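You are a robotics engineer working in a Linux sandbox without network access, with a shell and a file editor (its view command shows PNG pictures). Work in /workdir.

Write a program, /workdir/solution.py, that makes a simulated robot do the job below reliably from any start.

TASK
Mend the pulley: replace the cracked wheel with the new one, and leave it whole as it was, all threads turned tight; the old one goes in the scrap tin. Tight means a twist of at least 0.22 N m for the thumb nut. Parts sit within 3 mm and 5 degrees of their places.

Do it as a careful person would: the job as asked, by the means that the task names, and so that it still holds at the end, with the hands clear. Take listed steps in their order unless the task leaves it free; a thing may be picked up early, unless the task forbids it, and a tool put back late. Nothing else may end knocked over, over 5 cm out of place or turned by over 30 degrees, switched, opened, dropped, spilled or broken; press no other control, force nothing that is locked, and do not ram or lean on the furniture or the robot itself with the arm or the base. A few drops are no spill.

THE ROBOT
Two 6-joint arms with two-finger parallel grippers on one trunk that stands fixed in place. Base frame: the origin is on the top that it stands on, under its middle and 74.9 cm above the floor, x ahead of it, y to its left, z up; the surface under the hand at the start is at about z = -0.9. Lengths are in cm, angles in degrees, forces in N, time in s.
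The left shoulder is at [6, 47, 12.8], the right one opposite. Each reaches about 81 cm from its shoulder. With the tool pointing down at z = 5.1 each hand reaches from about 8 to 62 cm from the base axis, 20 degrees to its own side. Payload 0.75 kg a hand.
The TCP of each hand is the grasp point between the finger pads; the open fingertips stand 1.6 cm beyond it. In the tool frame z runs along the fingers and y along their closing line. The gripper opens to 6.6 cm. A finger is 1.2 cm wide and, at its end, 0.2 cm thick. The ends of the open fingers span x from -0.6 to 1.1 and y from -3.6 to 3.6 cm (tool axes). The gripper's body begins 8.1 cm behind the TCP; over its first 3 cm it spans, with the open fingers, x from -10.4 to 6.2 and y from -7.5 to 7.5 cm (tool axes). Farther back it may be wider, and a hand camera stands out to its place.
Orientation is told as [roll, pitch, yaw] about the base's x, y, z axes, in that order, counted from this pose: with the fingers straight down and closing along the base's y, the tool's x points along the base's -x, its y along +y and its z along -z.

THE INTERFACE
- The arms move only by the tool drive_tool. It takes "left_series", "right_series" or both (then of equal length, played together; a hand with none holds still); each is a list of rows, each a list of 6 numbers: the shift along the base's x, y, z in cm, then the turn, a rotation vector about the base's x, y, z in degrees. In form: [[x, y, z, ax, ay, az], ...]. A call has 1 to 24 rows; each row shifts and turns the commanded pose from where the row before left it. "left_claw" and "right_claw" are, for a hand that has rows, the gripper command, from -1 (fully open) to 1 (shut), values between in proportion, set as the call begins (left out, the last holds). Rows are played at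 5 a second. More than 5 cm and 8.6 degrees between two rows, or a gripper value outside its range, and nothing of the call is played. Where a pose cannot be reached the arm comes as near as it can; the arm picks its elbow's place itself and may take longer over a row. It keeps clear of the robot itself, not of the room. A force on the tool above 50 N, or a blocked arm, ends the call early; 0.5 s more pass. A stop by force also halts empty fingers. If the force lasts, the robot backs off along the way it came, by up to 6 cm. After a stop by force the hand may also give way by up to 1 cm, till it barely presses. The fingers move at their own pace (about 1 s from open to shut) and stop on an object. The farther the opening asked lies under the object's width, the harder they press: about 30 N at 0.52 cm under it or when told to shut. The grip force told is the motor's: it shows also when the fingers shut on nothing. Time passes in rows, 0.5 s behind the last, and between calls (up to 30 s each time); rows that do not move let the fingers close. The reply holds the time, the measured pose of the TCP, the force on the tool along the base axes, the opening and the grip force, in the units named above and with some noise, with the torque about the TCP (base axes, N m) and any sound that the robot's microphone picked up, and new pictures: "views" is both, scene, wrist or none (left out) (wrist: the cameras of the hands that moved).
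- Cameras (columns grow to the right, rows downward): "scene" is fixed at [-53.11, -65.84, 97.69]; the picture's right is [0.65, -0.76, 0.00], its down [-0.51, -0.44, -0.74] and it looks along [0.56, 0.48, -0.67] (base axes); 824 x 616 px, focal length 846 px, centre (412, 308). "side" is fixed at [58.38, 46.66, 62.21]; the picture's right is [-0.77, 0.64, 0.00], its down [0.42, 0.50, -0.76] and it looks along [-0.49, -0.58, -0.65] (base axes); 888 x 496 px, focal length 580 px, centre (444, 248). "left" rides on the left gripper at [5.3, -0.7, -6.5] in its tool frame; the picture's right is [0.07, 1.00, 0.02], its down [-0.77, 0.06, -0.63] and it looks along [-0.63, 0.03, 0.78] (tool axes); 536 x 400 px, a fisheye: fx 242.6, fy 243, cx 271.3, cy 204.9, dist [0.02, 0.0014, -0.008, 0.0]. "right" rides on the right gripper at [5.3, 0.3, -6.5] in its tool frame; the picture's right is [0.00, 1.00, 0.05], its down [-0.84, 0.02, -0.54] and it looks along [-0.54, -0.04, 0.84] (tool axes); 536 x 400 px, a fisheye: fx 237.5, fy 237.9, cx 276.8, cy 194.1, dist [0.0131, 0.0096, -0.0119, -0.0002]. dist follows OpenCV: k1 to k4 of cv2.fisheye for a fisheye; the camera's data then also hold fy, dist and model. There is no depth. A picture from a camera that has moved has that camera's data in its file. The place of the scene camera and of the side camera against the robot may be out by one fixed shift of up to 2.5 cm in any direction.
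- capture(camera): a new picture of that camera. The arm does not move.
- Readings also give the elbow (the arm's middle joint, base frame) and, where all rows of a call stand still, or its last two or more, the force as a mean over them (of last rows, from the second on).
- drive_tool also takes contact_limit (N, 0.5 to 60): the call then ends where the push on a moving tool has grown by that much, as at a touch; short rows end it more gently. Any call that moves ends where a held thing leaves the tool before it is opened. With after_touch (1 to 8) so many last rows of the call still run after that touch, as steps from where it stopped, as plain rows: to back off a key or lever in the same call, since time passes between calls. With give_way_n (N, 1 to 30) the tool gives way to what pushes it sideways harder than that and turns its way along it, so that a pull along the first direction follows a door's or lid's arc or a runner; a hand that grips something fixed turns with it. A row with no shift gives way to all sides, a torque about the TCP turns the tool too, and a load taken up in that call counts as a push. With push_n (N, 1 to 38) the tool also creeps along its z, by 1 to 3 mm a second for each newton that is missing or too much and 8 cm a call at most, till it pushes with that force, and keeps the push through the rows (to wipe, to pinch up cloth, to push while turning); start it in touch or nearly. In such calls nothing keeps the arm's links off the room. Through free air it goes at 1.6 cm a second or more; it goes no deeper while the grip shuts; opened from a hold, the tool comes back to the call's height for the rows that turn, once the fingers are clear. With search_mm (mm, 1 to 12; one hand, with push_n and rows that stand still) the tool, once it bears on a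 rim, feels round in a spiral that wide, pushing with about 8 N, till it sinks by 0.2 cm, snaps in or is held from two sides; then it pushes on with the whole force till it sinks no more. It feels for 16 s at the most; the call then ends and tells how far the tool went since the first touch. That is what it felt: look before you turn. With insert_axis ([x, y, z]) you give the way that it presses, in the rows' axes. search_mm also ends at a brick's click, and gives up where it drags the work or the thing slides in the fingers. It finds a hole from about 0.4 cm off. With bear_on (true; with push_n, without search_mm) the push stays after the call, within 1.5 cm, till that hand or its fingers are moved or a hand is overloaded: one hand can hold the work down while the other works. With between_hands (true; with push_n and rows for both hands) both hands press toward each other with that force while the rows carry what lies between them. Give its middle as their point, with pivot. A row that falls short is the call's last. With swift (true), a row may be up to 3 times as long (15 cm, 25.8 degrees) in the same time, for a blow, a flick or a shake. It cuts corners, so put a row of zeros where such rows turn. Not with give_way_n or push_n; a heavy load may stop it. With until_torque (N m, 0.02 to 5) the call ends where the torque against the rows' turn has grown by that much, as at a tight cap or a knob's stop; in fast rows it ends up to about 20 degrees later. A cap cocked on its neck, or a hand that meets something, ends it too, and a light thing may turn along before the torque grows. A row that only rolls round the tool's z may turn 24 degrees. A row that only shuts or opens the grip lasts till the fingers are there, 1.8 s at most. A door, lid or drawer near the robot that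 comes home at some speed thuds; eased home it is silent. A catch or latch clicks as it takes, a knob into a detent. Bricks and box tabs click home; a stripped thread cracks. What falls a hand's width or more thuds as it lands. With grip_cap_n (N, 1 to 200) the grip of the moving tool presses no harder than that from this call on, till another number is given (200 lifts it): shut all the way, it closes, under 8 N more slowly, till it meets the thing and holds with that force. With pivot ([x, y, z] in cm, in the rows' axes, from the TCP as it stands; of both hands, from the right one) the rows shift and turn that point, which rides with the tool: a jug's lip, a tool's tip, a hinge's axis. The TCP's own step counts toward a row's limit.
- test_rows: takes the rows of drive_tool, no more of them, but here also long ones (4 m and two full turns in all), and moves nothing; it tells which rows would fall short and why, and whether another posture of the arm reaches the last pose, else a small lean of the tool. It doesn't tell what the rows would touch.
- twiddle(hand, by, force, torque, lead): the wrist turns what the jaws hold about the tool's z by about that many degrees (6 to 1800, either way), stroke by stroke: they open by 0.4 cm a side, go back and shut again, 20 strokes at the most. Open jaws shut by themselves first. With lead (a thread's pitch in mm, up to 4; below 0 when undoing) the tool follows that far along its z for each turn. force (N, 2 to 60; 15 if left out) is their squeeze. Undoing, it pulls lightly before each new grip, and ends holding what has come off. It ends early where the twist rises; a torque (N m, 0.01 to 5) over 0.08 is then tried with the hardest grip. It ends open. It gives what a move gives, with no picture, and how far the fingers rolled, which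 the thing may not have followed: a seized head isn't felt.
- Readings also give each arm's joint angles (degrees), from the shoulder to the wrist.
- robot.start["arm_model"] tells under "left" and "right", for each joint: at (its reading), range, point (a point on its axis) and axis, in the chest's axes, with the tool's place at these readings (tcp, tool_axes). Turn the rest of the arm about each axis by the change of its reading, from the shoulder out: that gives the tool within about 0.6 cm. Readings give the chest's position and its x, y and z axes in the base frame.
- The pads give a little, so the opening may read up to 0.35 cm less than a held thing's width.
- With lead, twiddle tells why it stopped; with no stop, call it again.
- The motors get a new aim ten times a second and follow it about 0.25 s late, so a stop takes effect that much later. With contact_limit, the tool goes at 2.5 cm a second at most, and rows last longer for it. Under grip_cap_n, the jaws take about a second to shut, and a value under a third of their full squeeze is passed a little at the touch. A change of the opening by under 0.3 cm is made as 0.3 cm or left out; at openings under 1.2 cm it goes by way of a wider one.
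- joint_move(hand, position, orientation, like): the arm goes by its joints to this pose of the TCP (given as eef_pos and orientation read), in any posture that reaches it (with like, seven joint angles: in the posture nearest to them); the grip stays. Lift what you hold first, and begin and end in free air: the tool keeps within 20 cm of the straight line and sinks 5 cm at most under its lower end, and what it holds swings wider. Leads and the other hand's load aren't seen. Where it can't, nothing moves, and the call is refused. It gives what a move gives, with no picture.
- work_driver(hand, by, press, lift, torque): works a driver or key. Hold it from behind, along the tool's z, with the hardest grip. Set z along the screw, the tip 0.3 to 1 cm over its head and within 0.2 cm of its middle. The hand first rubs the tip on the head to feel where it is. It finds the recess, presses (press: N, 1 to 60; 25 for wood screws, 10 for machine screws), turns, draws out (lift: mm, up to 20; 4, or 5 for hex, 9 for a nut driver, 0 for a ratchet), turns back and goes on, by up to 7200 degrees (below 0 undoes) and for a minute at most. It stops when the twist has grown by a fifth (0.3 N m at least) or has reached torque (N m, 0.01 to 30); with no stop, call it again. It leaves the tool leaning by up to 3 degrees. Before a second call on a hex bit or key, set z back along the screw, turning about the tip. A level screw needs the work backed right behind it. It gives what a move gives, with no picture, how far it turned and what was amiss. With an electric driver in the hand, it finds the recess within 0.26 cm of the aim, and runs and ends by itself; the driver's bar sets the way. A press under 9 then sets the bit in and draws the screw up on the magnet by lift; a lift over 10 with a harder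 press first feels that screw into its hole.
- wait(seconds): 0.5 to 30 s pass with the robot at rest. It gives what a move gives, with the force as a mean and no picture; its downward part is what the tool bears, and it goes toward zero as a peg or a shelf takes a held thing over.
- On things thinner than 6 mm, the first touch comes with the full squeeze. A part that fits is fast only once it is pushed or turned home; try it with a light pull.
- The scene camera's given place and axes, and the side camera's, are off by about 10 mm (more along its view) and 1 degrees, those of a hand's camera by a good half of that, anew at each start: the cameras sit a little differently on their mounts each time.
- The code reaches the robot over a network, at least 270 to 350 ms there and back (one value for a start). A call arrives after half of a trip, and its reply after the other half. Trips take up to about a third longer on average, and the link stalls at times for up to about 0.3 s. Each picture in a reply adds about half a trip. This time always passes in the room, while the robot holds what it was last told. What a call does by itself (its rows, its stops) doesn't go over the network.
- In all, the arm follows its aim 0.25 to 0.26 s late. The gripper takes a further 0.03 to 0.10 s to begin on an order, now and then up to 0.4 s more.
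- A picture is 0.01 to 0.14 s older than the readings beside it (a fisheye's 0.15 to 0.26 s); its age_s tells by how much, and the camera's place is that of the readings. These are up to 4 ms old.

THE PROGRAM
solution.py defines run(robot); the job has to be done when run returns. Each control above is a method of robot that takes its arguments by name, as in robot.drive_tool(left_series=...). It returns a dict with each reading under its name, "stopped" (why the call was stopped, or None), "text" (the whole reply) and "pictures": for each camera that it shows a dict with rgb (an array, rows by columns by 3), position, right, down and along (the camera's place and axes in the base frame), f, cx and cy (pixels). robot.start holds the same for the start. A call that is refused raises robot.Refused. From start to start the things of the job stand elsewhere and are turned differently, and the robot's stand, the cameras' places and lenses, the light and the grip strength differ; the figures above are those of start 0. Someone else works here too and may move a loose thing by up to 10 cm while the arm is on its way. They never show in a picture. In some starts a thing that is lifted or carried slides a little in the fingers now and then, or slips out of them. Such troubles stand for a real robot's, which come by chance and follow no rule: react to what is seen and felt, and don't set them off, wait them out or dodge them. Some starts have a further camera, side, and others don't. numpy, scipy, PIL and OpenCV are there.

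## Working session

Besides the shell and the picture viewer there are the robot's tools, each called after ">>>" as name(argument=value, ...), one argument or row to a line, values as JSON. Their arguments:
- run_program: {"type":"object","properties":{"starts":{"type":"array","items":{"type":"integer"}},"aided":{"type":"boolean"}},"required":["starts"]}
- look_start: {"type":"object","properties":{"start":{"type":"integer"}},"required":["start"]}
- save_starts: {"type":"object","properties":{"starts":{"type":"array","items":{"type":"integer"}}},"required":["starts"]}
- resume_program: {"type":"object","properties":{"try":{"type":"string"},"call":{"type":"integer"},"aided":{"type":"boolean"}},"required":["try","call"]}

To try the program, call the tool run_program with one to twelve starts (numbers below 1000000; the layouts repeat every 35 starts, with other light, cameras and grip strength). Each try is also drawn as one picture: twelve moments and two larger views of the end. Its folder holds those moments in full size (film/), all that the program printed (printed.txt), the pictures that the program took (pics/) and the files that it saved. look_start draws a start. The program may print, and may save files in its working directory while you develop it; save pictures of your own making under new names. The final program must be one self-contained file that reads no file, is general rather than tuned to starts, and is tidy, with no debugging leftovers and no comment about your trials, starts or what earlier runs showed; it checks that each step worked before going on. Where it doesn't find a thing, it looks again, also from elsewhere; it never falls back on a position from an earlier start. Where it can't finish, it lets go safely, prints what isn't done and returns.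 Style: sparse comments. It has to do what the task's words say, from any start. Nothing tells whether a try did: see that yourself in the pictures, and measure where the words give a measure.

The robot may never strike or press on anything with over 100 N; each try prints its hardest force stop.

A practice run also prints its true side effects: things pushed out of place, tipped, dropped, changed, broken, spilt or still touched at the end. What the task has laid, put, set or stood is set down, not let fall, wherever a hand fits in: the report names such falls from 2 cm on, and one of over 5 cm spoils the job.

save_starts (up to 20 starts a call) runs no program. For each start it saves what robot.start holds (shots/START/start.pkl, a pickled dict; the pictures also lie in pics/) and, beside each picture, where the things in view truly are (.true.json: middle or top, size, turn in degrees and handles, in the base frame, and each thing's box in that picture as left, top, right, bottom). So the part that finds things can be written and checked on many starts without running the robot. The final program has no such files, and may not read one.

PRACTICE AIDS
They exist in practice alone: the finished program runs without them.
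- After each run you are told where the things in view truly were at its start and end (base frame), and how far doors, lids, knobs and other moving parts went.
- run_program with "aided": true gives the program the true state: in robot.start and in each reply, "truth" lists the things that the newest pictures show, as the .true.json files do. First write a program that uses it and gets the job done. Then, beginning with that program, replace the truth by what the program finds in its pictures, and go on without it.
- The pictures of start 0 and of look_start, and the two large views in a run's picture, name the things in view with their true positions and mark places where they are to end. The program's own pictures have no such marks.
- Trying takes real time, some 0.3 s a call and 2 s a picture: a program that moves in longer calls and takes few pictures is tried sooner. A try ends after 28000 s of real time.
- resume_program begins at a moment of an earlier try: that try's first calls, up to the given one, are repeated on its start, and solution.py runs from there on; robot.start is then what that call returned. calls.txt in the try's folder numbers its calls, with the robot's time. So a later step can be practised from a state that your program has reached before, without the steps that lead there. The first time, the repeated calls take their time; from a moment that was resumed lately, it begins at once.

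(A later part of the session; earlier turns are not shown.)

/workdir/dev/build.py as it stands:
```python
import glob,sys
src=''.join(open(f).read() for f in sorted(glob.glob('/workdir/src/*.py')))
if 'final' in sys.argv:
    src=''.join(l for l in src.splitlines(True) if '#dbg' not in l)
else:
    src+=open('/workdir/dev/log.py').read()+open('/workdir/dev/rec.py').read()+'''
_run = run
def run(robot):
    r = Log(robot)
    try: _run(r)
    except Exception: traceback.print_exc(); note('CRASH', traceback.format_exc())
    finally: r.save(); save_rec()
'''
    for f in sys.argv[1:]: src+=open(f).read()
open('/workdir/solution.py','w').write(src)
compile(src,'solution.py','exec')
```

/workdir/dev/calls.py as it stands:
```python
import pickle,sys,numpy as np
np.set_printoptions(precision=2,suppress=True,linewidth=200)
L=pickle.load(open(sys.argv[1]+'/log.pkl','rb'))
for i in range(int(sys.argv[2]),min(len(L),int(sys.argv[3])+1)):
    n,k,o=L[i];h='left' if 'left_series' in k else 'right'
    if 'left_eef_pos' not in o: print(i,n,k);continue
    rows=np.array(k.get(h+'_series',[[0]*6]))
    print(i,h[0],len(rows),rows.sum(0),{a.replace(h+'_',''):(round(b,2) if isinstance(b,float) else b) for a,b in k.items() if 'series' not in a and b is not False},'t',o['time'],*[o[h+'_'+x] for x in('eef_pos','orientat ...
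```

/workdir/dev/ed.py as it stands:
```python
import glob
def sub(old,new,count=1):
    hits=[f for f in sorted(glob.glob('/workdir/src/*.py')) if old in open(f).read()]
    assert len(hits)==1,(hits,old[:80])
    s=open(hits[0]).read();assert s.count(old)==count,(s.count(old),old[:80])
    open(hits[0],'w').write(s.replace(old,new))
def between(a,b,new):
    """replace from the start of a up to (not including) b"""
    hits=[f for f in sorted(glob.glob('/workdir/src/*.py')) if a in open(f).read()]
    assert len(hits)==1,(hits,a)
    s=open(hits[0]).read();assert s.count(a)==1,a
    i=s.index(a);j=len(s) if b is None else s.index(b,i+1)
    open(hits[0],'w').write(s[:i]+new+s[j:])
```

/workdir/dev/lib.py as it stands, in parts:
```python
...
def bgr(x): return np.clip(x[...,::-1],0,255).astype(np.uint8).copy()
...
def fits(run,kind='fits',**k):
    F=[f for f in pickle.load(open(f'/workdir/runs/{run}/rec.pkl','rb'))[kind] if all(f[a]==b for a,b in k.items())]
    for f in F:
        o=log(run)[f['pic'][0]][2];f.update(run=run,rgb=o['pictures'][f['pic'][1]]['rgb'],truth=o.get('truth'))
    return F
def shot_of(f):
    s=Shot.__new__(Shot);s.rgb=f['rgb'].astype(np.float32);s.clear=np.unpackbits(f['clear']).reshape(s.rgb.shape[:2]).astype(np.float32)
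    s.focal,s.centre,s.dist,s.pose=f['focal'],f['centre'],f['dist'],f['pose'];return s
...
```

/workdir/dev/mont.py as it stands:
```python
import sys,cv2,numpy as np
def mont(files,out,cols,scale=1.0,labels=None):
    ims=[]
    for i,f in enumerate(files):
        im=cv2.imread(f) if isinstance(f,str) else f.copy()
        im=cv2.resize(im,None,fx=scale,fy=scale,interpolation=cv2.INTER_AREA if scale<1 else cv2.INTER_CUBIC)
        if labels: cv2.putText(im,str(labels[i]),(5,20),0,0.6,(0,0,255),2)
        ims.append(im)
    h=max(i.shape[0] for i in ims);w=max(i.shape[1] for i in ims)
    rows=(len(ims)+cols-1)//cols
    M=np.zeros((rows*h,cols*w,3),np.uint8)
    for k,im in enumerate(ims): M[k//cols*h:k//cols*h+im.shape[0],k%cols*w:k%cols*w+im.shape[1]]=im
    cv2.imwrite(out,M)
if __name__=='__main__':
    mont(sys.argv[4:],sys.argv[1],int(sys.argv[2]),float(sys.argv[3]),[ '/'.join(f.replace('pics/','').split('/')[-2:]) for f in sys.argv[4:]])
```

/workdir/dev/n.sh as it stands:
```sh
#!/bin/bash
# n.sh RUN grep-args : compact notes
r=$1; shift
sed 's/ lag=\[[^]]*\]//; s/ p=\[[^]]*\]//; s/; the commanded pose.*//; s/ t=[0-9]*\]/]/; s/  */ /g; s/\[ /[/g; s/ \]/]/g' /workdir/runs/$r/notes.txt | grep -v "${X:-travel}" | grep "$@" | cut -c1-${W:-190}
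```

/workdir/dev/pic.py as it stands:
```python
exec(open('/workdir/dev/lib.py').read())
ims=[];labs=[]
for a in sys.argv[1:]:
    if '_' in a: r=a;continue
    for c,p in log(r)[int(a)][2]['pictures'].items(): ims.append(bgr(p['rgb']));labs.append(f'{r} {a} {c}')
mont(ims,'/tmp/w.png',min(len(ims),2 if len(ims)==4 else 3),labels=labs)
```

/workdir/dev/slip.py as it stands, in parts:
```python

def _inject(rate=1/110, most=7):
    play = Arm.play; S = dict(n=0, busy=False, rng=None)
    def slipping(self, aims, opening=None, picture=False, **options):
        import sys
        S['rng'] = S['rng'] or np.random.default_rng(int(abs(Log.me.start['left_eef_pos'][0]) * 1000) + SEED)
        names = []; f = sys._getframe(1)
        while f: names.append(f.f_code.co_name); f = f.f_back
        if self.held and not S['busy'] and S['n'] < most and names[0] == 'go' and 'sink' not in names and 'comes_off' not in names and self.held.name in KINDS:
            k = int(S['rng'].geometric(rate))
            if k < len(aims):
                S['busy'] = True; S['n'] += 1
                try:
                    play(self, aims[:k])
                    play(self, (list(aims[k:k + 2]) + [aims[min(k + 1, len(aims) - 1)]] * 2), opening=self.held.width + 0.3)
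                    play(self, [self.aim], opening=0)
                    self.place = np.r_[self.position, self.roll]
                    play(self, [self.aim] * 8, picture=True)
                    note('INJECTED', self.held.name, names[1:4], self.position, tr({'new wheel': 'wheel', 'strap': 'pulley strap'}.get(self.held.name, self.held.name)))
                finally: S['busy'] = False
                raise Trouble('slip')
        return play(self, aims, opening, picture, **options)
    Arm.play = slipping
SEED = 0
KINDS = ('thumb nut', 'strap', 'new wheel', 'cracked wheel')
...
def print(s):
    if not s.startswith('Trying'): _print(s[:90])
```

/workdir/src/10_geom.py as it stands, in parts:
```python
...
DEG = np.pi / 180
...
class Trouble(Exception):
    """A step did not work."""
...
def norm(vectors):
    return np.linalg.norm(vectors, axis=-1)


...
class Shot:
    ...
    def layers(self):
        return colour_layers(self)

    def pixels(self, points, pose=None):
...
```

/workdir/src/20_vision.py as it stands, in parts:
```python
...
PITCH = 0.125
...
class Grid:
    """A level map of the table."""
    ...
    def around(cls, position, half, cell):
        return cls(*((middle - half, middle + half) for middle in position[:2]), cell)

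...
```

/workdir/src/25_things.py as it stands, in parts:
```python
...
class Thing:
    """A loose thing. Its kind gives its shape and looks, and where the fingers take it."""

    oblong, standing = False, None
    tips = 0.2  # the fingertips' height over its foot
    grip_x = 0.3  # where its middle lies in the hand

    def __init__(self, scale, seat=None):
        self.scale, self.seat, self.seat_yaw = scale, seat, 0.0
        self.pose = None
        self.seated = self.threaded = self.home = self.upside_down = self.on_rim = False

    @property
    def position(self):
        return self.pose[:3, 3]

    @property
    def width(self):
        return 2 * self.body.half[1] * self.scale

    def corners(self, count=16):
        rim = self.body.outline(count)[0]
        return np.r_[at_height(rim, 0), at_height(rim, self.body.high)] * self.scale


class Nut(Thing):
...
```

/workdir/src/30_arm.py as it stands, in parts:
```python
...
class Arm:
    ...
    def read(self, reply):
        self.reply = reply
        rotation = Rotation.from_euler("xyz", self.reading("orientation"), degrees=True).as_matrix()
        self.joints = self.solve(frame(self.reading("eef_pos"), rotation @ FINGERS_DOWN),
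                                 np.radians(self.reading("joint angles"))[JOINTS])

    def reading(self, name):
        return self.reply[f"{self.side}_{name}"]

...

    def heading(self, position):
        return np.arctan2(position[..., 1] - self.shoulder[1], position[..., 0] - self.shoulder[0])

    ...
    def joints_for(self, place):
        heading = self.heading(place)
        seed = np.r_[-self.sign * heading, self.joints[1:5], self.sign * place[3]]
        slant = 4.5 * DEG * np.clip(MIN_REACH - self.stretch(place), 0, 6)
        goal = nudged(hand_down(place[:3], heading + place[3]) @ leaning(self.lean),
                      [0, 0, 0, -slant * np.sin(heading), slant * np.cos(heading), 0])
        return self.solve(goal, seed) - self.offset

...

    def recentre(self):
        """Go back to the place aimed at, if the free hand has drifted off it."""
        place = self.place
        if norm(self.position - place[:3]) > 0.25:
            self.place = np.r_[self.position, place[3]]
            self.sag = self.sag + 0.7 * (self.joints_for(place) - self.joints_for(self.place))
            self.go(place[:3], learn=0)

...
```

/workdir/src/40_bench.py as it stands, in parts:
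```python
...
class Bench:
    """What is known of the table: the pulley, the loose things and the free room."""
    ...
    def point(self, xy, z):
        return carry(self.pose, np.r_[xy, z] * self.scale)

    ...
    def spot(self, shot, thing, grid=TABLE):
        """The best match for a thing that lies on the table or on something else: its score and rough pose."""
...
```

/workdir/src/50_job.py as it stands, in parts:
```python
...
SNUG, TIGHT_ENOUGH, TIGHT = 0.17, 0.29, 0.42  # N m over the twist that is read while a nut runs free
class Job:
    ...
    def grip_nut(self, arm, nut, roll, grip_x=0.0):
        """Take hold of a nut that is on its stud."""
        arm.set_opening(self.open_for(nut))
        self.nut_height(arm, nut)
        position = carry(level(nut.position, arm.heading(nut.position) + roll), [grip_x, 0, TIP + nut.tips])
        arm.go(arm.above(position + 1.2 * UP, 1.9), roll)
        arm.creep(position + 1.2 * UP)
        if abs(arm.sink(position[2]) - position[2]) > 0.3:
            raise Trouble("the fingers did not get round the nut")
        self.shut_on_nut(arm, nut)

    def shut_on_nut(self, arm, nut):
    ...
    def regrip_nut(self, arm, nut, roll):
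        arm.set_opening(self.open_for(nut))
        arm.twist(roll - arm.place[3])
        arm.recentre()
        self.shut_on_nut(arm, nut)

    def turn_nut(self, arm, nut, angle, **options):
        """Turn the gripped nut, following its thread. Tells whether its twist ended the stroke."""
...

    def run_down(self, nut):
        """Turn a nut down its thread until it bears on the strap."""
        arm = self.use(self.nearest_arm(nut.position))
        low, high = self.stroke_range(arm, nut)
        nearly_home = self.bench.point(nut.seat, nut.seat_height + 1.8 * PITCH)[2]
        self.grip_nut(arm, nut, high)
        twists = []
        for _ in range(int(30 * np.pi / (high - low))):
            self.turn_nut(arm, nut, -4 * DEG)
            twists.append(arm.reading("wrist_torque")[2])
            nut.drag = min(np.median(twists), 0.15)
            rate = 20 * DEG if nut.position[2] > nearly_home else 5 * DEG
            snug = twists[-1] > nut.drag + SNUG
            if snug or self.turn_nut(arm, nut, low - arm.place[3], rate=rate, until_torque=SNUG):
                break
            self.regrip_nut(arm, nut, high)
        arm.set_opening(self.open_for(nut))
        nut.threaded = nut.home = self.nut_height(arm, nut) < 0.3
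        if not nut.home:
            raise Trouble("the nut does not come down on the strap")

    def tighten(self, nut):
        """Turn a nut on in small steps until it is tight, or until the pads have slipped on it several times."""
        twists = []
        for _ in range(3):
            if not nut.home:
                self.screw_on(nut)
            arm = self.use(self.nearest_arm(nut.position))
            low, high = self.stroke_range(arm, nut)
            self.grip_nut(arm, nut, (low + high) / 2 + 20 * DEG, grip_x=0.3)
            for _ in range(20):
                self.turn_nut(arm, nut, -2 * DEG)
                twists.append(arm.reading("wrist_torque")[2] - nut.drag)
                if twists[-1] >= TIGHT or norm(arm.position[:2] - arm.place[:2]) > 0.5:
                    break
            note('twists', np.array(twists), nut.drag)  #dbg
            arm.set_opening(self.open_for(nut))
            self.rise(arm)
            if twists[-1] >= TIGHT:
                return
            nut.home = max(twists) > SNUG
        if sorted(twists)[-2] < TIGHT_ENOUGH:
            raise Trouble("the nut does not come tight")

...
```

```bash
cd /workdir && grep -h "turn_nut -3" runs/029*/notes.txt | grep "roll=-16" | sed 's/.*Tz=//; s/ .*//' | sort -g | awk '{a[NR]=$1}END{print NR,a[1],a[int(NR/2)],a[int(NR*.9)],a[NR-3],a[NR-2],a[NR-1],a[NR]}'; python - <<'E'
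exec(open('dev/ed.py').read())
sub('''        nearly_home = self.bench.point(nut.seat, nut.seat_height + 1.8 * PITCH)[2]
''','')
between('''            rate = 20 * DEG if nut.position[2] > nearly_home''','''                break
            self.regrip_nut(arm, nut, high)''','''            if self.comes_snug(arm, nut, low - arm.place[3]):
''')
sub('''    def run_down(self, nut):''','''    def comes_snug(self, arm, nut, angle):
        """Turn the gripped nut on, slowly if it is nearly home. Tells whether it has come to bear on the strap."""
        nearly_home = nut.position[2] < self.bench.point(nut.seat, nut.seat_height + 1.8 * PITCH)[2]
        count, rate = (1 + int(abs(angle) / (55 * DEG)), 5 * DEG) if nearly_home else (1, 20 * DEG)
        return any(arm.reading("wrist_torque")[2] > nut.drag + SNUG
                   or self.turn_nut(arm, nut, angle / count, rate=rate, until_torque=SNUG)
                   or arm.drift > 0.45 for _ in range(count))

    def run_down(self, nut):''')
sub("or norm(arm.position[:2] - arm.place[:2]) > 0.5:","or arm.drift > 0.5:")
sub('''    def heading(self, position):''','''    @property
    def drift(self):
        return norm(self.position[:2] - self.place[:2])

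    def heading(self, position):''')
sub('''    def recentre(self):''','''    def keep_height(self):
        """Count the height that the hand has come to as the one aimed at."""
        place = np.r_[self.place[:2], self.position[2], self.place[3]]
        self.sag, self.place = self.sag + self.joints_for(self.place) - self.joints_for(place), place

    def recentre(self):''')
sub('''            raise Trouble("the fingers did not get round the nut")
''','''            raise Trouble("the fingers did not get round the nut")
        arm.keep_height()
''')
E
sed -i 's/^SEED = 0/SEED = 5/' dev/slip.py; sed -i 's/rate=1\/110, most=7/rate=1\/130, most=4/' dev/slip.py; python dev/build.py dev/slip.py; python dev/slips2.py '02[269]_*' | tail -40 | cut -c1-170
```

```text
151 0.03 0.11 0.16 0.19 0.2 0.21 0.21
022_start102 127 thumb nut way 25 t 20 [15.4 14.2  9.8] [29.5 11.6  8.1] []
022_start102 296 cracked wheel way 43 t 10 [16.1  4.4  6. ] [ 31.7 -25.1  24.2] [((29.8, -21.7, 0.8), 0)]
022_start103 171 strap way 6 t 2 [17.5 -6.4  6.7] [17.6 -6.4 12.3] [((17.3, -6.6, 5.4), 0)]
022_start104 387 strap way 4 t 2 [30.  35.4  0.9] [30.1 35.3  5. ] [((30.3, 35.4, -0.3), 0)]
/022_start97 511 thumb nut way 2 t 8 [14.6 -4.8  8.3] [16.7 -5.4  8.3] [((14.7, -5.4, 7.7), 0), ((17.9, 18.4, 0.6), 0)]
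026_start233 241 thumb nut way 3 t 2 [ 30.6 -24.4   1.2] [ 30.9 -24.1   3.9] [((30.9, -24.6, 0.3), 180), ((30.3, -14.9, 0.3), 0)]
026_start236 135 thumb nut way 1 t 7 [16.4  9.1  8.8] [16.5  9.   9.7] [((16.8, 9.4, 7.5), 0), ((11.4, 21.5, 0.6), 0)]
029_start280 320 strap way 7 t 3 [24.9 21.   1. ] [25.  20.8  8.2] []
029_start280 384 thumb nut way 7 t 3 [ 26.2 -26.5   1.4] [ 26.1 -26.4   7.9] []
029_start282 66 thumb nut way 5 t 8 [15.5  1.9  9.4] [15.4  1.9 13.9] []
029_start284 386 strap way 4 t 2 [22.7 31.1  1.6] [22.8 31.   5.6] []
029_start287 399 strap way 6 t 3 [ 2.9 17.6  1.4] [ 2.9 17.4  7. ] []
029_start291 169 strap way 6 t 3 [18.8 10.5  7. ] [18.9 10.3 12.6] []
```

>>> run_program(
  starts=[257,258,259,260,261,262,263,264,265,266,267,268],
  aided=true,
)

```text
start 257: the program ran to its end; ended at 1063 s after 591 calls; force stops 0; side effects: none; picture: runs/030_start257/film.png
truly, at the start (base frame, cm): wheel middle [13.8, 13.7, 3.8], turned -84.0 degrees; wheel middle [2.6, 16.9, 0.1], turned 36.0 degrees; pulley strap middle [14.2, 9.5, 5.2], turned -84.0 degrees; thumb nut middle [13.8, 13.7, 6.4], turned -84.0 degrees; thumb nut middle [14.7, 5.3, 6.4], turned -84.0 degrees; cracked wheel middle [14.7, 5.3, 3.8], turned -84.0 degrees; scrap tin top [24.6, -24.2, -0.2], turned -111.0 degrees; leaflet middle [41.4, 16.5, 12.5], turned -75.0 degrees; scrap tin middle [24.6, -24.2, 0.7], turned -111.0 degrees
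truly, at the end (base frame, cm): wheel middle [13.8, 13.7, 3.8], turned -84.0 degrees; wheel middle [14.6, 5.3, 3.8], turned -38.0 degrees; pulley strap middle [14.2, 9.5, 5.2], turned -84.0 degrees; thumb nut middle [13.8, 13.7, 6.4], turned -77.0 degrees; thumb nut middle [14.7, 5.3, 6.4], turned -49.0 degrees; cracked wheel middle [24.4, -24.0, 0.5], turned -171.0 degrees; scrap tin top [24.6, -24.2, -0.2], turned -111.0 degrees; scrap tin middle [24.6, -24.2, 0.7], turned -111.0 degrees; leaflet middle [41.4, 16.5, 12.5], turned -75.0 degrees
The pulley is mended.

start 258: the program ran to its end; ended at 1349 s after 796 calls; force stops 0; side effects: none; picture: runs/030_start258/film.png
truly, at the start (base frame, cm): wheel middle [-0.4, -21.9, 0.0], turned 170.0 degrees; wheel middle [14.2, 3.0, 3.9], turned -95.0 degrees; pulley strap middle [14.5, 7.4, 5.4], turned -95.0 degrees; thumb nut middle [14.9, 11.8, 6.6], turned -95.0 degrees; thumb nut middle [14.2, 3.0, 6.6], turned -95.0 degrees; cracked wheel middle [14.9, 11.8, 3.9], turned -95.0 degrees; scrap tin top [12.0, -20.8, -0.3], turned -86.0 degrees; leaflet middle [41.3, 1.9, 12.6], turned -87.0 degrees; scrap tin middle [12.0, -20.8, 0.7], turned -86.0 degrees
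truly, at the end (base frame, cm): wheel middle [14.9, 11.8, 3.9], turned 26.0 degrees; wheel middle [14.2, 3.0, 3.9], turned -95.0 degrees; pulley strap middle [14.5, 7.5, 5.4], turned -95.0 degrees; thumb nut middle [14.9, 11.8, 6.6], turned -81.0 degrees; thumb nut middle [14.2, 3.0, 6.6], turned 41.0 degrees; cracked wheel middle [12.0, -21.1, 0.4], turned 65.0 degrees; scrap tin top [12.0, -20.7, -0.3], turned -86.0 degrees; scrap tin middle [12.0, -20.7, 0.7], turned -86.0 degrees; leaflet middle [42.9, 1.4, 12.6], turned -92.0 degrees
The pulley is mended.

start 259: the program ran to its end; ended at 1399 s after 777 calls; force stops 0; side effects: none; picture: runs/030_start259/film.png
truly, at the start (base frame, cm): wheel middle [5.2, -12.9, 0.7], turned -89.0 degrees; wheel middle [17.7, 6.8, 4.8], turned -91.0 degrees; pulley strap middle [17.8, 11.4, 6.3], turned -91.0 degrees; thumb nut middle [17.9, 16.0, 7.7], turned -91.0 degrees; thumb nut middle [17.7, 6.8, 7.7], turned -91.0 degrees; cracked wheel middle [17.9, 16.0, 4.8], turned -91.0 degrees; scrap tin top [24.7, -13.3, 0.4], turned -94.0 degrees; leaflet middle [48.1, 3.1, 12.8], turned -79.0 degrees; scrap tin middle [24.7, -13.3, 1.3], turned -94.0 degrees
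truly, at the end (base frame, cm): wheel middle [17.9, 15.9, 4.8], turned -58.0 degrees; wheel middle [17.7, 6.8, 4.8], turned -91.0 degrees; pulley strap middle [17.8, 11.3, 6.3], turned -91.0 degrees; thumb nut middle [17.7, 6.8, 7.7], turned -76.0 degrees; thumb nut middle [17.9, 16.0, 7.7], turned -84.0 degrees; cracked wheel middle [24.9, -13.0, 1.1], turned -163.0 degrees; scrap tin top [24.7, -13.3, 0.4], turned -94.0 degrees; scrap tin middle [24.7, -13.3, 1.3], turned -94.0 degrees; leaflet middle [48.2, 3.1, 12.8], turned -79.0 degrees
The pulley is mended.

start 260: the program ran to its end; ended at 669 s after 365 calls; force stops 0; side effects: none; picture: runs/030_start260/film.png
truly, at the start (base frame, cm): wheel middle [3.1, -14.9, 0.0], turned -90.0 degrees; wheel middle [15.4, -5.4, 4.0], turned -85.0 degrees; pulley strap middle [15.0, -0.9, 5.5], turned -85.0 degrees; thumb nut middle [14.6, 3.7, 6.8], turned -85.0 degrees; thumb nut middle [15.4, -5.4, 6.8], turned -85.0 degrees; cracked wheel middle [14.6, 3.7, 4.0], turned -85.0 degrees; scrap tin top [14.8, -28.4, -0.4], turned 34.0 degrees; scrap tin middle [14.8, -28.4, 0.5], turned 34.0 degrees; leaflet middle [41.4, -0.8, 11.7], turned -107.0 degrees
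truly, at the end (base frame, cm): wheel middle [14.6, 3.7, 4.0], turned -58.0 degrees; wheel middle [15.4, -5.4, 4.0], turned -85.0 degrees; pulley strap middle [5.5, -6.2, -0.3], turned -107.0 degrees; thumb nut middle [12.6, 18.1, 0.0], turned 173.0 degrees; thumb nut middle [27.4, -28.7, 0.0], turned 106.0 degrees; cracked wheel middle [15.2, -28.3, 0.3], turned -87.0 degrees; scrap tin top [14.9, -28.3, -0.4], turned 34.0 degrees; scrap tin middle [14.9, -28.3, 0.5], turned 34.0 degrees; leaflet middle [41.4, -0.8, 11.7], turned -107.0 degrees
Gave up: the right arm cannot reach there. Not done: put the strap back; screw the first n

start 261: the program ran to its end; ended at 1210 s after 679 calls; force stops 0; side effects: none; picture: runs/030_start261/film.png
truly, at the start (base frame, cm): wheel middle [17.9, -1.7, 3.5], turned -89.0 degrees; wheel middle [4.8, -9.6, -0.3], turned 133.0 degrees; pulley strap middle [18.0, -5.9, 4.9], turned -89.0 degrees; thumb nut middle [17.9, -1.7, 6.1], turned -89.0 degrees; thumb nut middle [18.1, -10.1, 6.1], turned -89.0 degrees; cracked wheel middle [18.1, -10.1, 3.5], turned -89.0 degrees; scrap tin top [16.9, -25.6, -0.6], turned -74.0 degrees; scrap tin middle [16.9, -25.6, 0.3], turned -74.0 degrees; leaflet middle [45.1, 5.1, 11.6], turned -78.0 degrees
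truly, at the end (base frame, cm): wheel middle [17.9, -1.7, 3.5], turned -89.0 degrees; wheel middle [18.1, -10.2, 3.5], turned 171.0 degrees; pulley strap middle [18.0, -5.8, 4.9], turned -88.0 degrees; thumb nut middle [17.9, -1.7, 6.1], turned -47.0 degrees; thumb nut middle [18.1, -10.1, 6.1], turned 71.0 degrees; cracked wheel middle [17.1, -25.7, 0.1], turned -134.0 degrees; scrap tin top [16.9, -25.6, -0.6], turned -74.0 degrees; scrap tin middle [16.9, -25.6, 0.3], turned -74.0 degrees; leaflet middle [45.1, 5.1, 11.6], turned -78.0 degrees
The pulley is mended.

start 262: the program ran to its end; ended at 821 s after 487 calls; force stops 0; side effects: none; picture: runs/030_start262/film.png
truly, at the start (base frame, cm): wheel middle [1.9, -10.7, -0.2], turned -164.0 degrees; wheel middle [16.7, -4.3, 3.7], turned -93.0 degrees; pulley strap middle [16.9, 0.0, 5.1], turned -93.0 degrees; thumb nut middle [17.2, 4.3, 6.3], turned -93.0 degrees; thumb nut middle [16.7, -4.3, 6.3], turned -93.0 degrees; cracked wheel middle [17.2, 4.3, 3.7], turned -93.0 degrees; scrap tin top [19.3, -26.7, -0.5], turned -108.0 degrees; leaflet middle [45.8, 6.9, 12.0], turned -86.0 degrees; scrap tin middle [19.3, -26.7, 0.4], turned -108.0 degrees
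truly, at the end (base frame, cm): wheel middle [17.2, 4.3, 3.7], turned 33.0 degrees; wheel middle [16.7, -4.3, 3.7], turned -93.0 degrees; pulley strap middle [16.9, 0.1, 5.1], turned -93.0 degrees; thumb nut middle [20.5, 17.3, -0.1], turned -171.0 degrees; thumb nut middle [3.5, -4.8, 0.2], turned 0.0 degrees; cracked wheel middle [19.6, -25.9, 0.2], turned -31.0 degrees; scrap tin top [19.3, -26.7, -0.5], turned -108.0 degrees; scrap tin middle [19.3, -26.7, 0.4], turned -108.0 degrees; leaflet middle [45.8, 6.9, 12.0], turned -86.0 degrees
Gave up: the right arm cannot reach there. Not done: screw the first nut on; screw the sec

start 263: the program ran to its end; ended at 976 s after 525 calls; force stops 0; side effects: none; picture: runs/030_start263/film.png
truly, at the start (base frame, cm): wheel middle [17.7, 7.6, 4.2], turned -89.0 degrees; wheel middle [7.5, -15.5, 0.5], turned 169.0 degrees; pulley strap middle [17.8, 3.3, 5.7], turned -89.0 degrees; thumb nut middle [17.7, 7.6, 6.9], turned -89.0 degrees; thumb nut middle [17.8, -1.0, 6.9], turned -89.0 degrees; cracked wheel middle [17.8, -1.0, 4.2], turned -89.0 degrees; scrap tin top [21.3, -15.9, 0.1], turned 89.0 degrees; leaflet middle [45.2, -7.9, 13.4], turned -93.0 degrees; scrap tin middle [21.3, -15.9, 1.1], turned 89.0 degrees
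truly, at the end (base frame, cm): wheel middle [17.7, 7.6, 4.2], turned -89.0 degrees; wheel middle [17.8, -1.0, 4.2], turned 179.0 degrees; pulley strap middle [17.7, 3.3, 5.7], turned -90.0 degrees; thumb nut middle [17.7, 7.6, 6.9], turned -179.0 degrees; thumb nut middle [17.8, -1.0, 6.9], turned -178.0 degrees; cracked wheel middle [21.5, -15.7, 0.8], turned -150.0 degrees; scrap tin top [21.3, -15.9, 0.1], turned 89.0 degrees; scrap tin middle [21.3, -15.9, 1.1], turned 89.0 degrees; leaflet middle [45.2, -7.9, 13.4], turned -93.0 degrees
The pulley is mended.

start 264: the program ran to its end; ended at 1299 s after 746 calls; force stops 0; side effects: none; picture: runs/030_start264/film.png
truly, at the start (base frame, cm): wheel middle [4.6, -18.8, -0.1], turned 44.0 degrees; wheel middle [18.4, -1.1, 3.9], turned -84.0 degrees; pulley strap middle [18.0, 3.4, 5.3], turned -84.0 degrees; thumb nut middle [17.6, 7.8, 6.6], turned -84.0 degrees; thumb nut middle [18.4, -1.1, 6.6], turned -84.0 degrees; cracked wheel middle [17.6, 7.8, 3.9], turned -84.0 degrees; scrap tin top [18.6, -20.2, -0.5], turned 171.0 degrees; leaflet middle [42.4, 13.2, 12.8], turned -99.0 degrees; scrap tin middle [18.6, -20.2, 0.5], turned 171.0 degrees
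truly, at the end (base frame, cm): wheel middle [17.5, 7.8, 3.9], turned -170.0 degrees; wheel middle [18.4, -1.1, 3.9], turned -84.0 degrees; pulley strap middle [18.0, 3.4, 5.3], turned -85.0 degrees; thumb nut middle [17.6, 7.8, 6.6], turned 156.0 degrees; thumb nut middle [18.4, -1.1, 6.6], turned -66.0 degrees; cracked wheel middle [18.6, -20.1, 0.3], turned 50.0 degrees; scrap tin top [18.7, -20.1, -0.5], turned 171.0 degrees; scrap tin middle [18.7, -20.1, 0.5], turned 171.0 degrees; leaflet middle [42.4, 13.2, 12.8], turned -99.0 degrees
The pulley is mended.

start 265: the program ran to its end; ended at 1141 s after 647 calls; force stops 0; side effects: none; picture: runs/030_start265/film.png
truly, at the start (base frame, cm): wheel middle [24.0, -7.0, -0.1], turned -55.0 degrees; wheel middle [10.9, -6.2, 3.5], turned 84.0 degrees; pulley strap middle [10.4, -10.3, 4.9], turned 84.0 degrees; thumb nut middle [10.0, -14.3, 6.1], turned 84.0 degrees; thumb nut middle [10.9, -6.2, 6.1], turned 84.0 degrees; cracked wheel middle [10.0, -14.3, 3.5], turned 84.0 degrees; scrap tin top [13.3, 19.2, -0.4], turned -7.0 degrees; scrap tin middle [13.3, 19.2, 0.6], turned -7.0 degrees
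truly, at the end (base frame, cm): wheel middle [10.0, -14.4, 3.5], turned -18.0 degrees; wheel middle [10.9, -6.2, 3.5], turned 84.0 degrees; pulley strap middle [10.5, -10.3, 4.9], turned 84.0 degrees; thumb nut middle [10.0, -14.3, 6.1], turned -48.0 degrees; thumb nut middle [10.9, -6.2, 6.1], turned -41.0 degrees; cracked wheel middle [12.1, 18.2, 0.3], turned 4.0 degrees; scrap tin top [13.3, 19.2, -0.4], turned -7.0 degrees; scrap tin middle [13.3, 19.2, 0.6], turned -7.0 degrees
The pulley is mended.

start 266: the program ran to its end; ended at 1245 s after 637 calls; force stops 0; side effects: none; picture: runs/030_start266/film.png
truly, at the start (base frame, cm): wheel middle [13.4, 12.6, 4.0], turned -88.0 degrees; wheel middle [0.2, 13.4, 0.3], turned 123.0 degrees; pulley strap middle [13.5, 8.4, 5.4], turned -88.0 degrees; thumb nut middle [13.4, 12.6, 6.6], turned -88.0 degrees; thumb nut middle [13.7, 4.2, 6.6], turned -88.0 degrees; cracked wheel middle [13.7, 4.2, 4.0], turned -88.0 degrees; scrap tin top [17.8, -15.2, 0.0], turned -112.0 degrees; leaflet middle [42.9, 6.1, 13.8], turned -79.0 degrees; scrap tin middle [17.8, -15.2, 1.0], turned -112.0 degrees
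truly, at the end (base frame, cm): wheel middle [13.4, 12.6, 4.0], turned -88.0 degrees; wheel middle [13.6, 4.2, 4.0], turned 112.0 degrees; pulley strap middle [13.5, 8.3, 5.4], turned -88.0 degrees; thumb nut middle [23.2, 17.1, 0.4], turned 76.0 degrees; thumb nut middle [30.0, 11.1, 0.7], turned -136.0 degrees; cracked wheel middle [17.4, -14.3, 0.7], turned -53.0 degrees; scrap tin top [17.8, -15.1, 0.0], turned -112.0 degrees; scrap tin middle [17.8, -15.1, 1.0], turned -112.0 degrees; leaflet middle [43.0, 6.1, 13.8], turned -79.0 degrees
Gave up: the thumb nut was not found. Not done: screw the first nut on; screw the second n

start 267: the program ran to its end; ended at 1271 s after 760 calls; force stops 0; side effects: none; picture: runs/030_start267/film.png
truly, at the start (base frame, cm): wheel middle [1.1, -23.4, 0.5], turned -113.0 degrees; wheel middle [17.6, -0.7, 4.4], turned -90.0 degrees; pulley strap middle [17.6, 3.7, 5.9], turned -90.0 degrees; thumb nut middle [17.6, 8.1, 7.1], turned -90.0 degrees; thumb nut middle [17.6, -0.7, 7.1], turned -90.0 degrees; cracked wheel middle [17.6, 8.1, 4.4], turned -90.0 degrees; scrap tin top [27.4, -20.8, 0.2], turned -107.0 degrees; leaflet middle [47.1, 14.8, 12.2], turned -98.0 degrees; scrap tin middle [27.4, -20.8, 1.2], turned -107.0 degrees
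truly, at the end (base frame, cm): wheel middle [17.6, 8.0, 4.4], turned -124.0 degrees; wheel middle [17.6, -0.7, 4.4], turned -90.0 degrees; pulley strap middle [17.5, 3.6, 5.9], turned -90.0 degrees; thumb nut middle [17.6, 8.1, 7.1], turned 47.0 degrees; thumb nut middle [17.6, -0.7, 7.1], turned -141.0 degrees; cracked wheel middle [27.2, -21.0, 0.9], turned -178.0 degrees; scrap tin top [27.4, -20.8, 0.2], turned -107.0 degrees; scrap tin middle [27.4, -20.8, 1.2], turned -107.0 degrees; leaflet middle [47.5, 14.8, 12.2], turned -97.0 degrees
The pulley is mended.

start 268: the program ran to its end; ended at 1381 s after 794 calls; force stops 0; side effects: none; picture: runs/030_start268/film.png
truly, at the start (base frame, cm): wheel middle [31.4, -7.1, 0.3], turned -148.0 degrees; wheel middle [15.5, -6.0, 4.1], turned 94.0 degrees; pulley strap middle [15.8, -10.4, 5.5], turned 94.0 degrees; thumb nut middle [16.1, -14.7, 6.8], turned 94.0 degrees; thumb nut middle [15.5, -6.0, 6.8], turned 94.0 degrees; cracked wheel middle [16.1, -14.7, 4.1], turned 94.0 degrees; scrap tin top [21.6, 17.3, -0.1], turned 165.0 degrees; scrap tin middle [21.6, 17.3, 0.8], turned 165.0 degrees
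truly, at the end (base frame, cm): wheel middle [16.2, -14.7, 4.1], turned -118.0 degrees; wheel middle [15.5, -6.0, 4.1], turned 94.0 degrees; pulley strap middle [15.9, -10.4, 5.5], turned 94.0 degrees; thumb nut middle [16.1, -14.7, 6.8], turned -138.0 degrees; thumb nut middle [15.5, -6.0, 6.8], turned -137.0 degrees; cracked wheel middle [22.0, 16.6, 0.6], turned 4.0 degrees; scrap tin top [21.7, 17.2, -0.1], turned 165.0 degrees; scrap tin middle [21.7, 17.2, 0.8], turned 165.0 degrees
The pulley is mended.
```

```bash
cd /workdir && cat dev/moved.py; python dev/moved.py '030_*' leaflet | cut -c1-200; for s in 260 262 266; do echo == $s; X=xxx W=230 dev/n.sh 030_start$s -E "INJ|TROUBLE|flip|topple" | head -14; done
```

```text
exec(open('/workdir/dev/lib.py').read())
for r in runs(sys.argv[1]):
    last={}
    for i,(n,k,o) in enumerate(log(r)):
        for t in o.get('truth',[]):
            if t['name'] in sys.argv[2:]:
                key=t['name'],'centre' in t;c=np.array(t.get('centre',t.get('top')))
                if key in last and norm(c-last[key][1])>0.15: print(r,t['name'],last[key][0],'->',i,last[key][1],c)
                last[key]=(i,c)
030_start258 leaflet 540 -> 541 [41.3  1.9 12.6] [42.9  1.4 12.6]
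030_start267 leaflet 594 -> 595 [47.1 14.8 12.2] [47.5 14.8 12.2]
== 260
[321] INJECTED strap ['slip_on', 'seat', 'bring'] [14.49 -0.01 11.56] [([5.5, -6.2, -0.3], -107.0, 0)]
[321] TROUBLE slip
[330] TROUBLE the strap is not seen under the hand
[338] TROUBLE the right arm cannot reach there
[343] TROUBLE the right arm cannot reach there
[348] TROUBLE the right arm cannot reach there
[353] TROUBLE the right arm cannot reach there
[358] TROUBLE the right arm cannot reach there
[363] TROUBLE the right arm cannot reach there
== 262
[215] INJECTED cracked wheel ['travel', 'find_tin', 'scrap'] [27.11 -16.9 19.5] [([25.7, -13.3, -0.2], -119.0, 0)]
[215] TROUBLE slip
[243] INJECTED cracked wheel ['travel', 'find_tin', 'scrap'] [33.96 -31.68 23.25] [([25.0, -44.7, -0.2], -44.0, 0)]
[243] TROUBLE slip
[273] INJECTED cracked wheel ['travel', 'find_tin', 'scrap'] [29.54 -38.23 17.73] [([26.3, -42.1, -0.2], -32.0, 0)]
[273] TROUBLE slip
[283] TROUBLE the cracked wheel is not seen under the hand
[437] TROUBLE stopped in row 6 (right hand): the held thing left the tool
[467] INJECTED thumb nut ['slip_on', 'start_nut', 'bring'] [16.33 -4.77 11.8] [([20.5, 17.3, -0.1], -171.0, 0), ([3.5, -4.7, 0.2], 0.0, 48)]
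[467] TROUBLE slip
[473] TROUBLE the nut is not seen on its stud
[478] TROUBLE the right arm cannot reach there
[480] TROUBLE the right arm cannot reach there
[482] TROUBLE the right arm cannot reach there
== 266
[194] INJECTED strap ['creep', 'set_down', 'lay_down'] [22.5 31.85 5.38] []
[194] TROUBLE slip
[283] TROUBLE the new wheel is not seen under the hand
[308] INJECTED new wheel ['rise', 'take', 'bring'] [-2.93 22.21 13.71] [([13.4, 12.6, 4.0], -88.0, 0), ([-4.3, 20.4, 0.3], 121.0, 0)]
[308] TROUBLE slip
[334] INJECTED new wheel ['rise', 'take', 'bring'] [-5.04 20.29 13.52] [([13.4, 12.6, 4.0], -88.0, 0), ([-4.4, 20.4, 0.3], 120.0, 0)]
[334] TROUBLE slip
[445] INJECTED thumb nut ['travel', 'hover', 'take_bearings'] [13.2 4.66 12.87] [([23.2, 17.1, 0.4], 76.0, 0), ([30.0, 11.1, 0.7], -136.0, 46)]
[445] TROUBLE slip
[451] TROUBLE the nut is not seen on its stud
[481] TROUBLE the thumb nut was not found
[512] TROUBLE the thumb nut was not found
[543] TROUBLE the thumb nut was not found
[574] TROUBLE the thumb nut was not found
```

```bash
cd /workdir && X=xxx W=200 dev/n.sh 030_start258 -E "^.5(2[0-9]|3[0-9]|4[0-3])\]"; python dev/calls.py runs/030_start258 538 542 | cut -c1-200; X=xxx W=200 dev/n.sh 030_start267 -E "^.5(8[0-9]|9[0-6])\]"; python dev/calls.py runs/030_start267 593 596 | cut -c1-200;  W=200 dev/n.sh 030_start266 -E "^.4(5[0-9]|6[0-6])\]"; python dev/pic.py 030_start260 330 030_start262 476 030_start266 455
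```

```text
[521] recognise strap 1.00 1.00 [32.8 32.91 -0.57] [32.9 32.9 -0.57] -9.44
[521] best_yaw strap [33.2 32.86 1.23 0.31] 2.79
[522] travel left [31.08 30.21 13.43 0.24] [33.2 32.86 13.43 0.31] 2.79
[524] recognise strap 1.00 1.00 [32.8 32.8 -0.57] [32.95 32.89 -0.57] -9.38
[526] close_on strap [1.] [32.95 32.89 -0.57] [-0.03 0.06 0.09 -0. 0. 0.01]
[536] down [-0.05 -0.01 0.03] roll=18.1 F=[2.3, -0.6, 2.8] Tz=0.02 w=4.59 g=0.0 
[537] shut [-0.05 0.01 0.01] 3.12 roll=18.1 F=[2.5, -0.9, 0.5] Tz=-0.04 w=3.14 g=33.0 
[539] grasp strap 0.94 [0.25 -0. 1.81] [0.24 -0.01 1.81] [0.23 -0.41] 0.02
[539] best_yaw strap [14.32 7.31 6.76 -0.29] 0.40
[539] travel left [33.22 32.9 13.43 0.31] [14.68 11.88 13.43 -0.32] 2.77
[543] INJECTED strap ['travel', 'hover', 'take_bearings'] [20.15 17.7 13.44] [([29.1, 21.5, -0.2], -102.0, 180)]
[543] TROUBLE slip
538 l 14 [ 0.35 -0.24 12.6  -0.57 -0.78 -0.24] {} t 889.0 [33.54, 32.74, 12.88] [0.9, -0.2, -12.5] [-0.1, 1.0, -8.3] [0.01, -0.11, 0.02] 3.14 33.1
539 l 2 [0. 0. 0. 0. 0. 0.] {'views': 'wrist'} t 890.2 [33.54, 32.74, 12.89] [0.9, -0.2, -12.5] [-1.2, 0.6, -7.7] [0.03, -0.08, 0.04] 3.14 33.3
540 l 7 [ -9.5  -10.69  -0.37   1.05   0.4  -44.95] {'swift': True} t 892.9 [24.41, 22.48, 13.21] [0.8, 0.0, -57.0] [-4.4, 5.9, -4.8] [0.01, -0.16, 0.05] 3.14 33.2
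541 l 4 [ -4.1   -4.63  -0.02   0.06  -0.17 -18.51] {'claw': -0.04, 'swift': True} t 894.5 [20.42, 17.57, 13.31] [0.9, -0.4, -75.6] [-2.8, 6.7, -3.0] [-0.07, 0.01, 0.06] 3.44 0.2 heard: thud
542 l 1 [0. 0. 0. 0. 0. 0.] {'claw': 1.0} t 895.9 [20.41, 17.6, 13.26] [0.8, -0.2, -75.6] [-2.7, 5.8, -2.3] [-0.1, -0.01, 0.04] 0.0 23.0
[580] close_on thumb nut [1. 0.68] [24.9 8.8 -0.56] [-0.04 0.04 -0.03 0. 0. 0.]
[590] down [-0.03 0.05 0.08] roll=63.7 F=[0.9, -1.8, 3.3] Tz=0.08 w=4.51 g=0.0 
[591] shut [-0.08 0.1 0.05] 2.96 roll=63.4 F=[1.0, -1.1, -0.2] Tz=0.02 w=2.86 g=32.7 
[593] grasp thumb nut 0.88 [0. -0.1 2.2] [0.11 0. 2.12] [0.2 -0.06] 0.00
[593] grasp thumb nut 0.88 [0.11 0. 2.12] [0.12 0. 2.11] [0. -0.11] -0.00
[593] stroke_range [-162. 162.] 1.88
[593] travel left [24.94 8.84 13.44 1.11] [17.41 8.21 13.44 -0.28] 4.67
593 l 2 [0. 0. 0. 0. 0. 0.] {'views': 'wrist'} t 983.6 [24.78, 8.43, 13.8] [-1.4, -0.5, -2.2] [1.0, -1.1, -5.0] [-0.08, 0.05, -0.05] 2.86 32.6
594 l 5 [ -6.42  -0.45  -0.48   1.68  -3.55 -72.66] {'swift': True} t 986.0 [18.73, 7.74, 13.86] [-0.2, -1.7, -74.3] [3.4, -9.2, -0.6] [0.1, -0.02, 0.08] 2.86 32.8
595 l 4 [ -1.44  -0.12  -0.01   0.19  -0.91 -16.87] {'claw': 0.01, 'swift': True} t 987.5 [17.3, 7.64, 13.96] [0.3, -1.8, -91.1] [3.1, -8.5, 0.4] [-0.01, 0.01, 0.1] 3.25 0.1 heard: thud
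596 l 1 [0. 0. 0. 0. 0. 0.] {'claw': 1.0} t 988.9 [17.25, 7.68, 13.95] [0.3, -1.7, -91.4] [2.8, -4.6, -0.6] [-0.08, 0.04, 0.06] 0.0 26.1
[451] bearings 0.93 [-0. 0.11 -0.16 -0.07 -0.01 -0.04]
[451] nut_height 0.02 [-0. 0. 0.9] [([23.2, 17.1, 0.4], 76.0, 0), ([30.0, 11.1, 0.7], -136.0, 46)]
[451] TROUBLE the nut is not seen on its stud
[451] best_yaw thumb nut [12.82 4.38 7.89 0.05] 0.55
[454] recognise thumb nut 0.32 0 [24.41 1.06 -0.46] [24.41 1.06 -0.46] 180.00
[454] standing thumb nut 0.36 [24.33 1.26] 45.00
[454] not recognised thumb nut [np.float64(0.3243560791015625)]
[456] recognise thumb nut 0.30 0 [30.8 -5.2 -0.46] [30.8 -5.2 -0.46] 180.00
[456] standing thumb nut 0.34 [30.58 -4.81] 50.00
[456] not recognised thumb nut [np.float64(0.30126953125)]
[458] recognise thumb nut 0.29 0 [27.2 3.6 -0.46] [27.2 3.6 -0.46] 180.00
[458] standing thumb nut 0.34 [27.19 4.06] 65.00
[458] not recognised thumb nut [np.float64(0.2890625)]
[461] recognise thumb nut 0.28 0 [28.8 7.2 -0.46] [28.8 7.2 -0.46] 180.00
[461] standing thumb nut 0.33 [28.39 6.91] 135.00
[461] not recognised thumb nut [np.float64(0.283203125)]
[463] recognise thumb nut 0.29 0 [24.8 -22.8 -0.46] [24.8 -22.8 -0.46] 180.00
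[463] standing thumb nut 0.33 [22.23 19.] 0.00
[463] not recognised thumb nut [np.float64(0.29388427734375)]
[466] recognise thumb nut 0.28 0 [32. 38.8 -0.46] [32. 38.8 -0.46] 180.00
[466] standing thumb nut 0.34 [31.64 38.93] 135.00
[466] not recognised thumb nut [np.float64(0.283203125)]
```

```bash
cd /workdir && python dev/pic.py 030_start260 328 330 030_start262 476 030_start266 454 456 458
```

```text
(no output)
```

View /tmp/w.png

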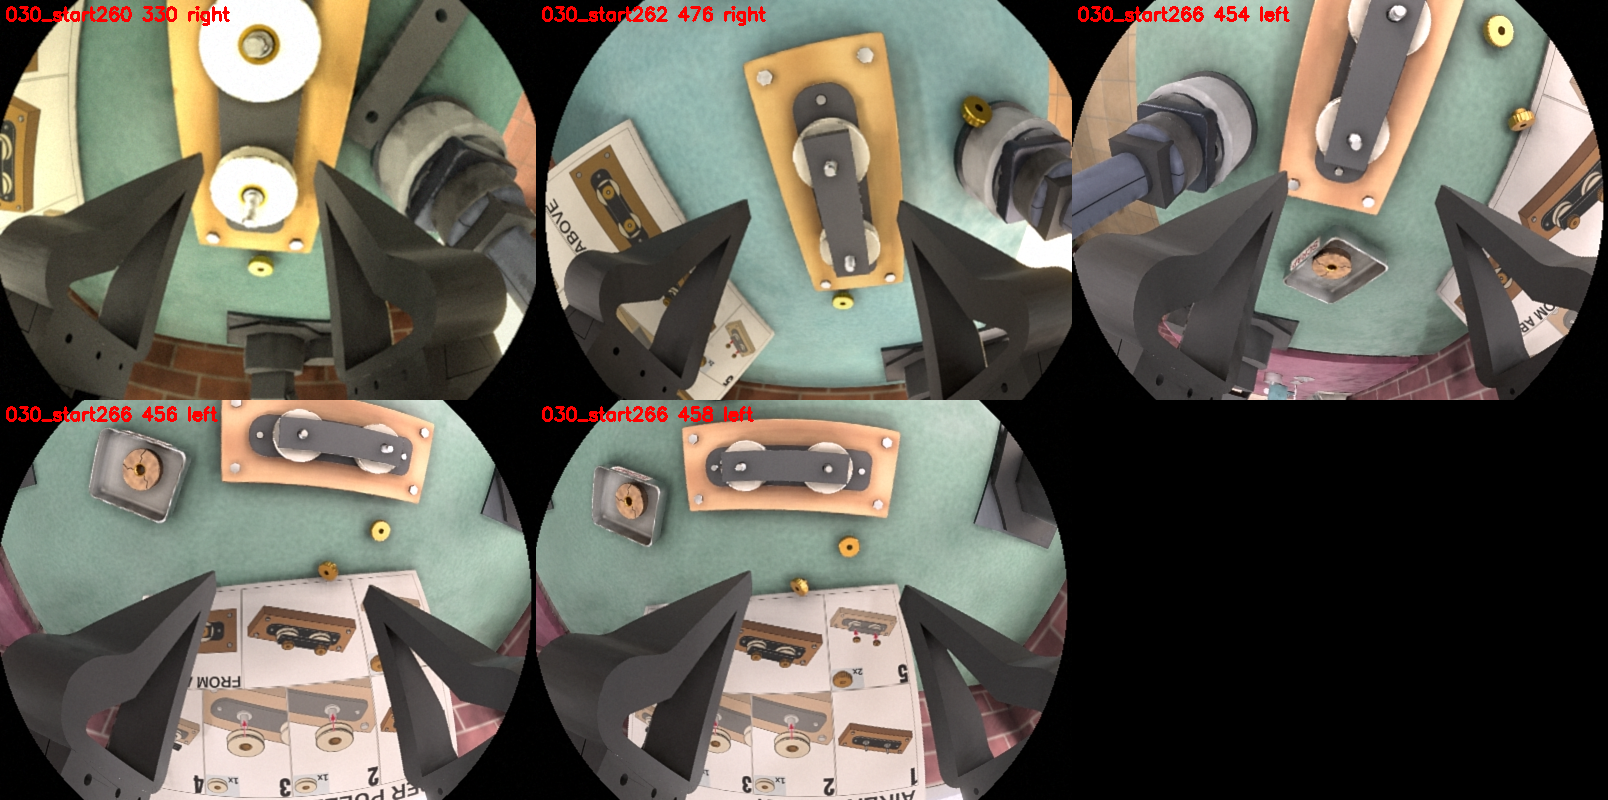

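```bash
cd /workdir && cat > /tmp/t.py <<'E'
exec(open('/workdir/dev/lib.py').read())
ims=[]
for r,calls in (('030_start266',(454,456,458,461)),):
  for f in fits(r,'shots'):
    if f['call'] in calls:
        s=shot_of(f);b=Bench();b.pose=f['bench'];n=Nut(f['scale']);n.pose=np.eye(4);b.things=[n]
        for c in ((30,11.1),(23.2,17.1)):
            g=Grid.around(np.array(c),4,.3)
            sc,p=b.spot(s,n,g);print(f['call'],c,sc,p[:3,3])
            u,v=s.pixels(np.r_[c,.7]).astype(int);sl=np.s_[max(v-30,0):v+30,u-30:u+30]
            ims+=[cv2.resize(x,(200,200),interpolation=0) for x in (bgr(s.rgb[sl]),*(bgr(np.dstack([s.layers[k][sl]*127+127]*3)) for k in ('brass','table')))]
mont(ims,'/tmp/w.png',6)
E
python /tmp/t.py
```

```text
454 (30, 11.1) 0.15371055901050568 [28.7  11.3  -0.46]
454 (23.2, 17.1) 0.15625 [25.8  17.9  -0.46]
456 (30, 11.1) 0.39829307794570923 [29.   11.   -0.46]
456 (23.2, 17.1) 0.19467759132385254 [22.2  16.7  -0.46]
458 (30, 11.1) 0.12874740362167358 [28.7  11.3  -0.46]
458 (23.2, 17.1) 0.5738767385482788 [22.2  17.3  -0.46]
461 (30, 11.1) 0.27278077602386475 [28.7  11.   -0.46]
461 (23.2, 17.1) 0.0 [27.   16.1  -0.46]
```

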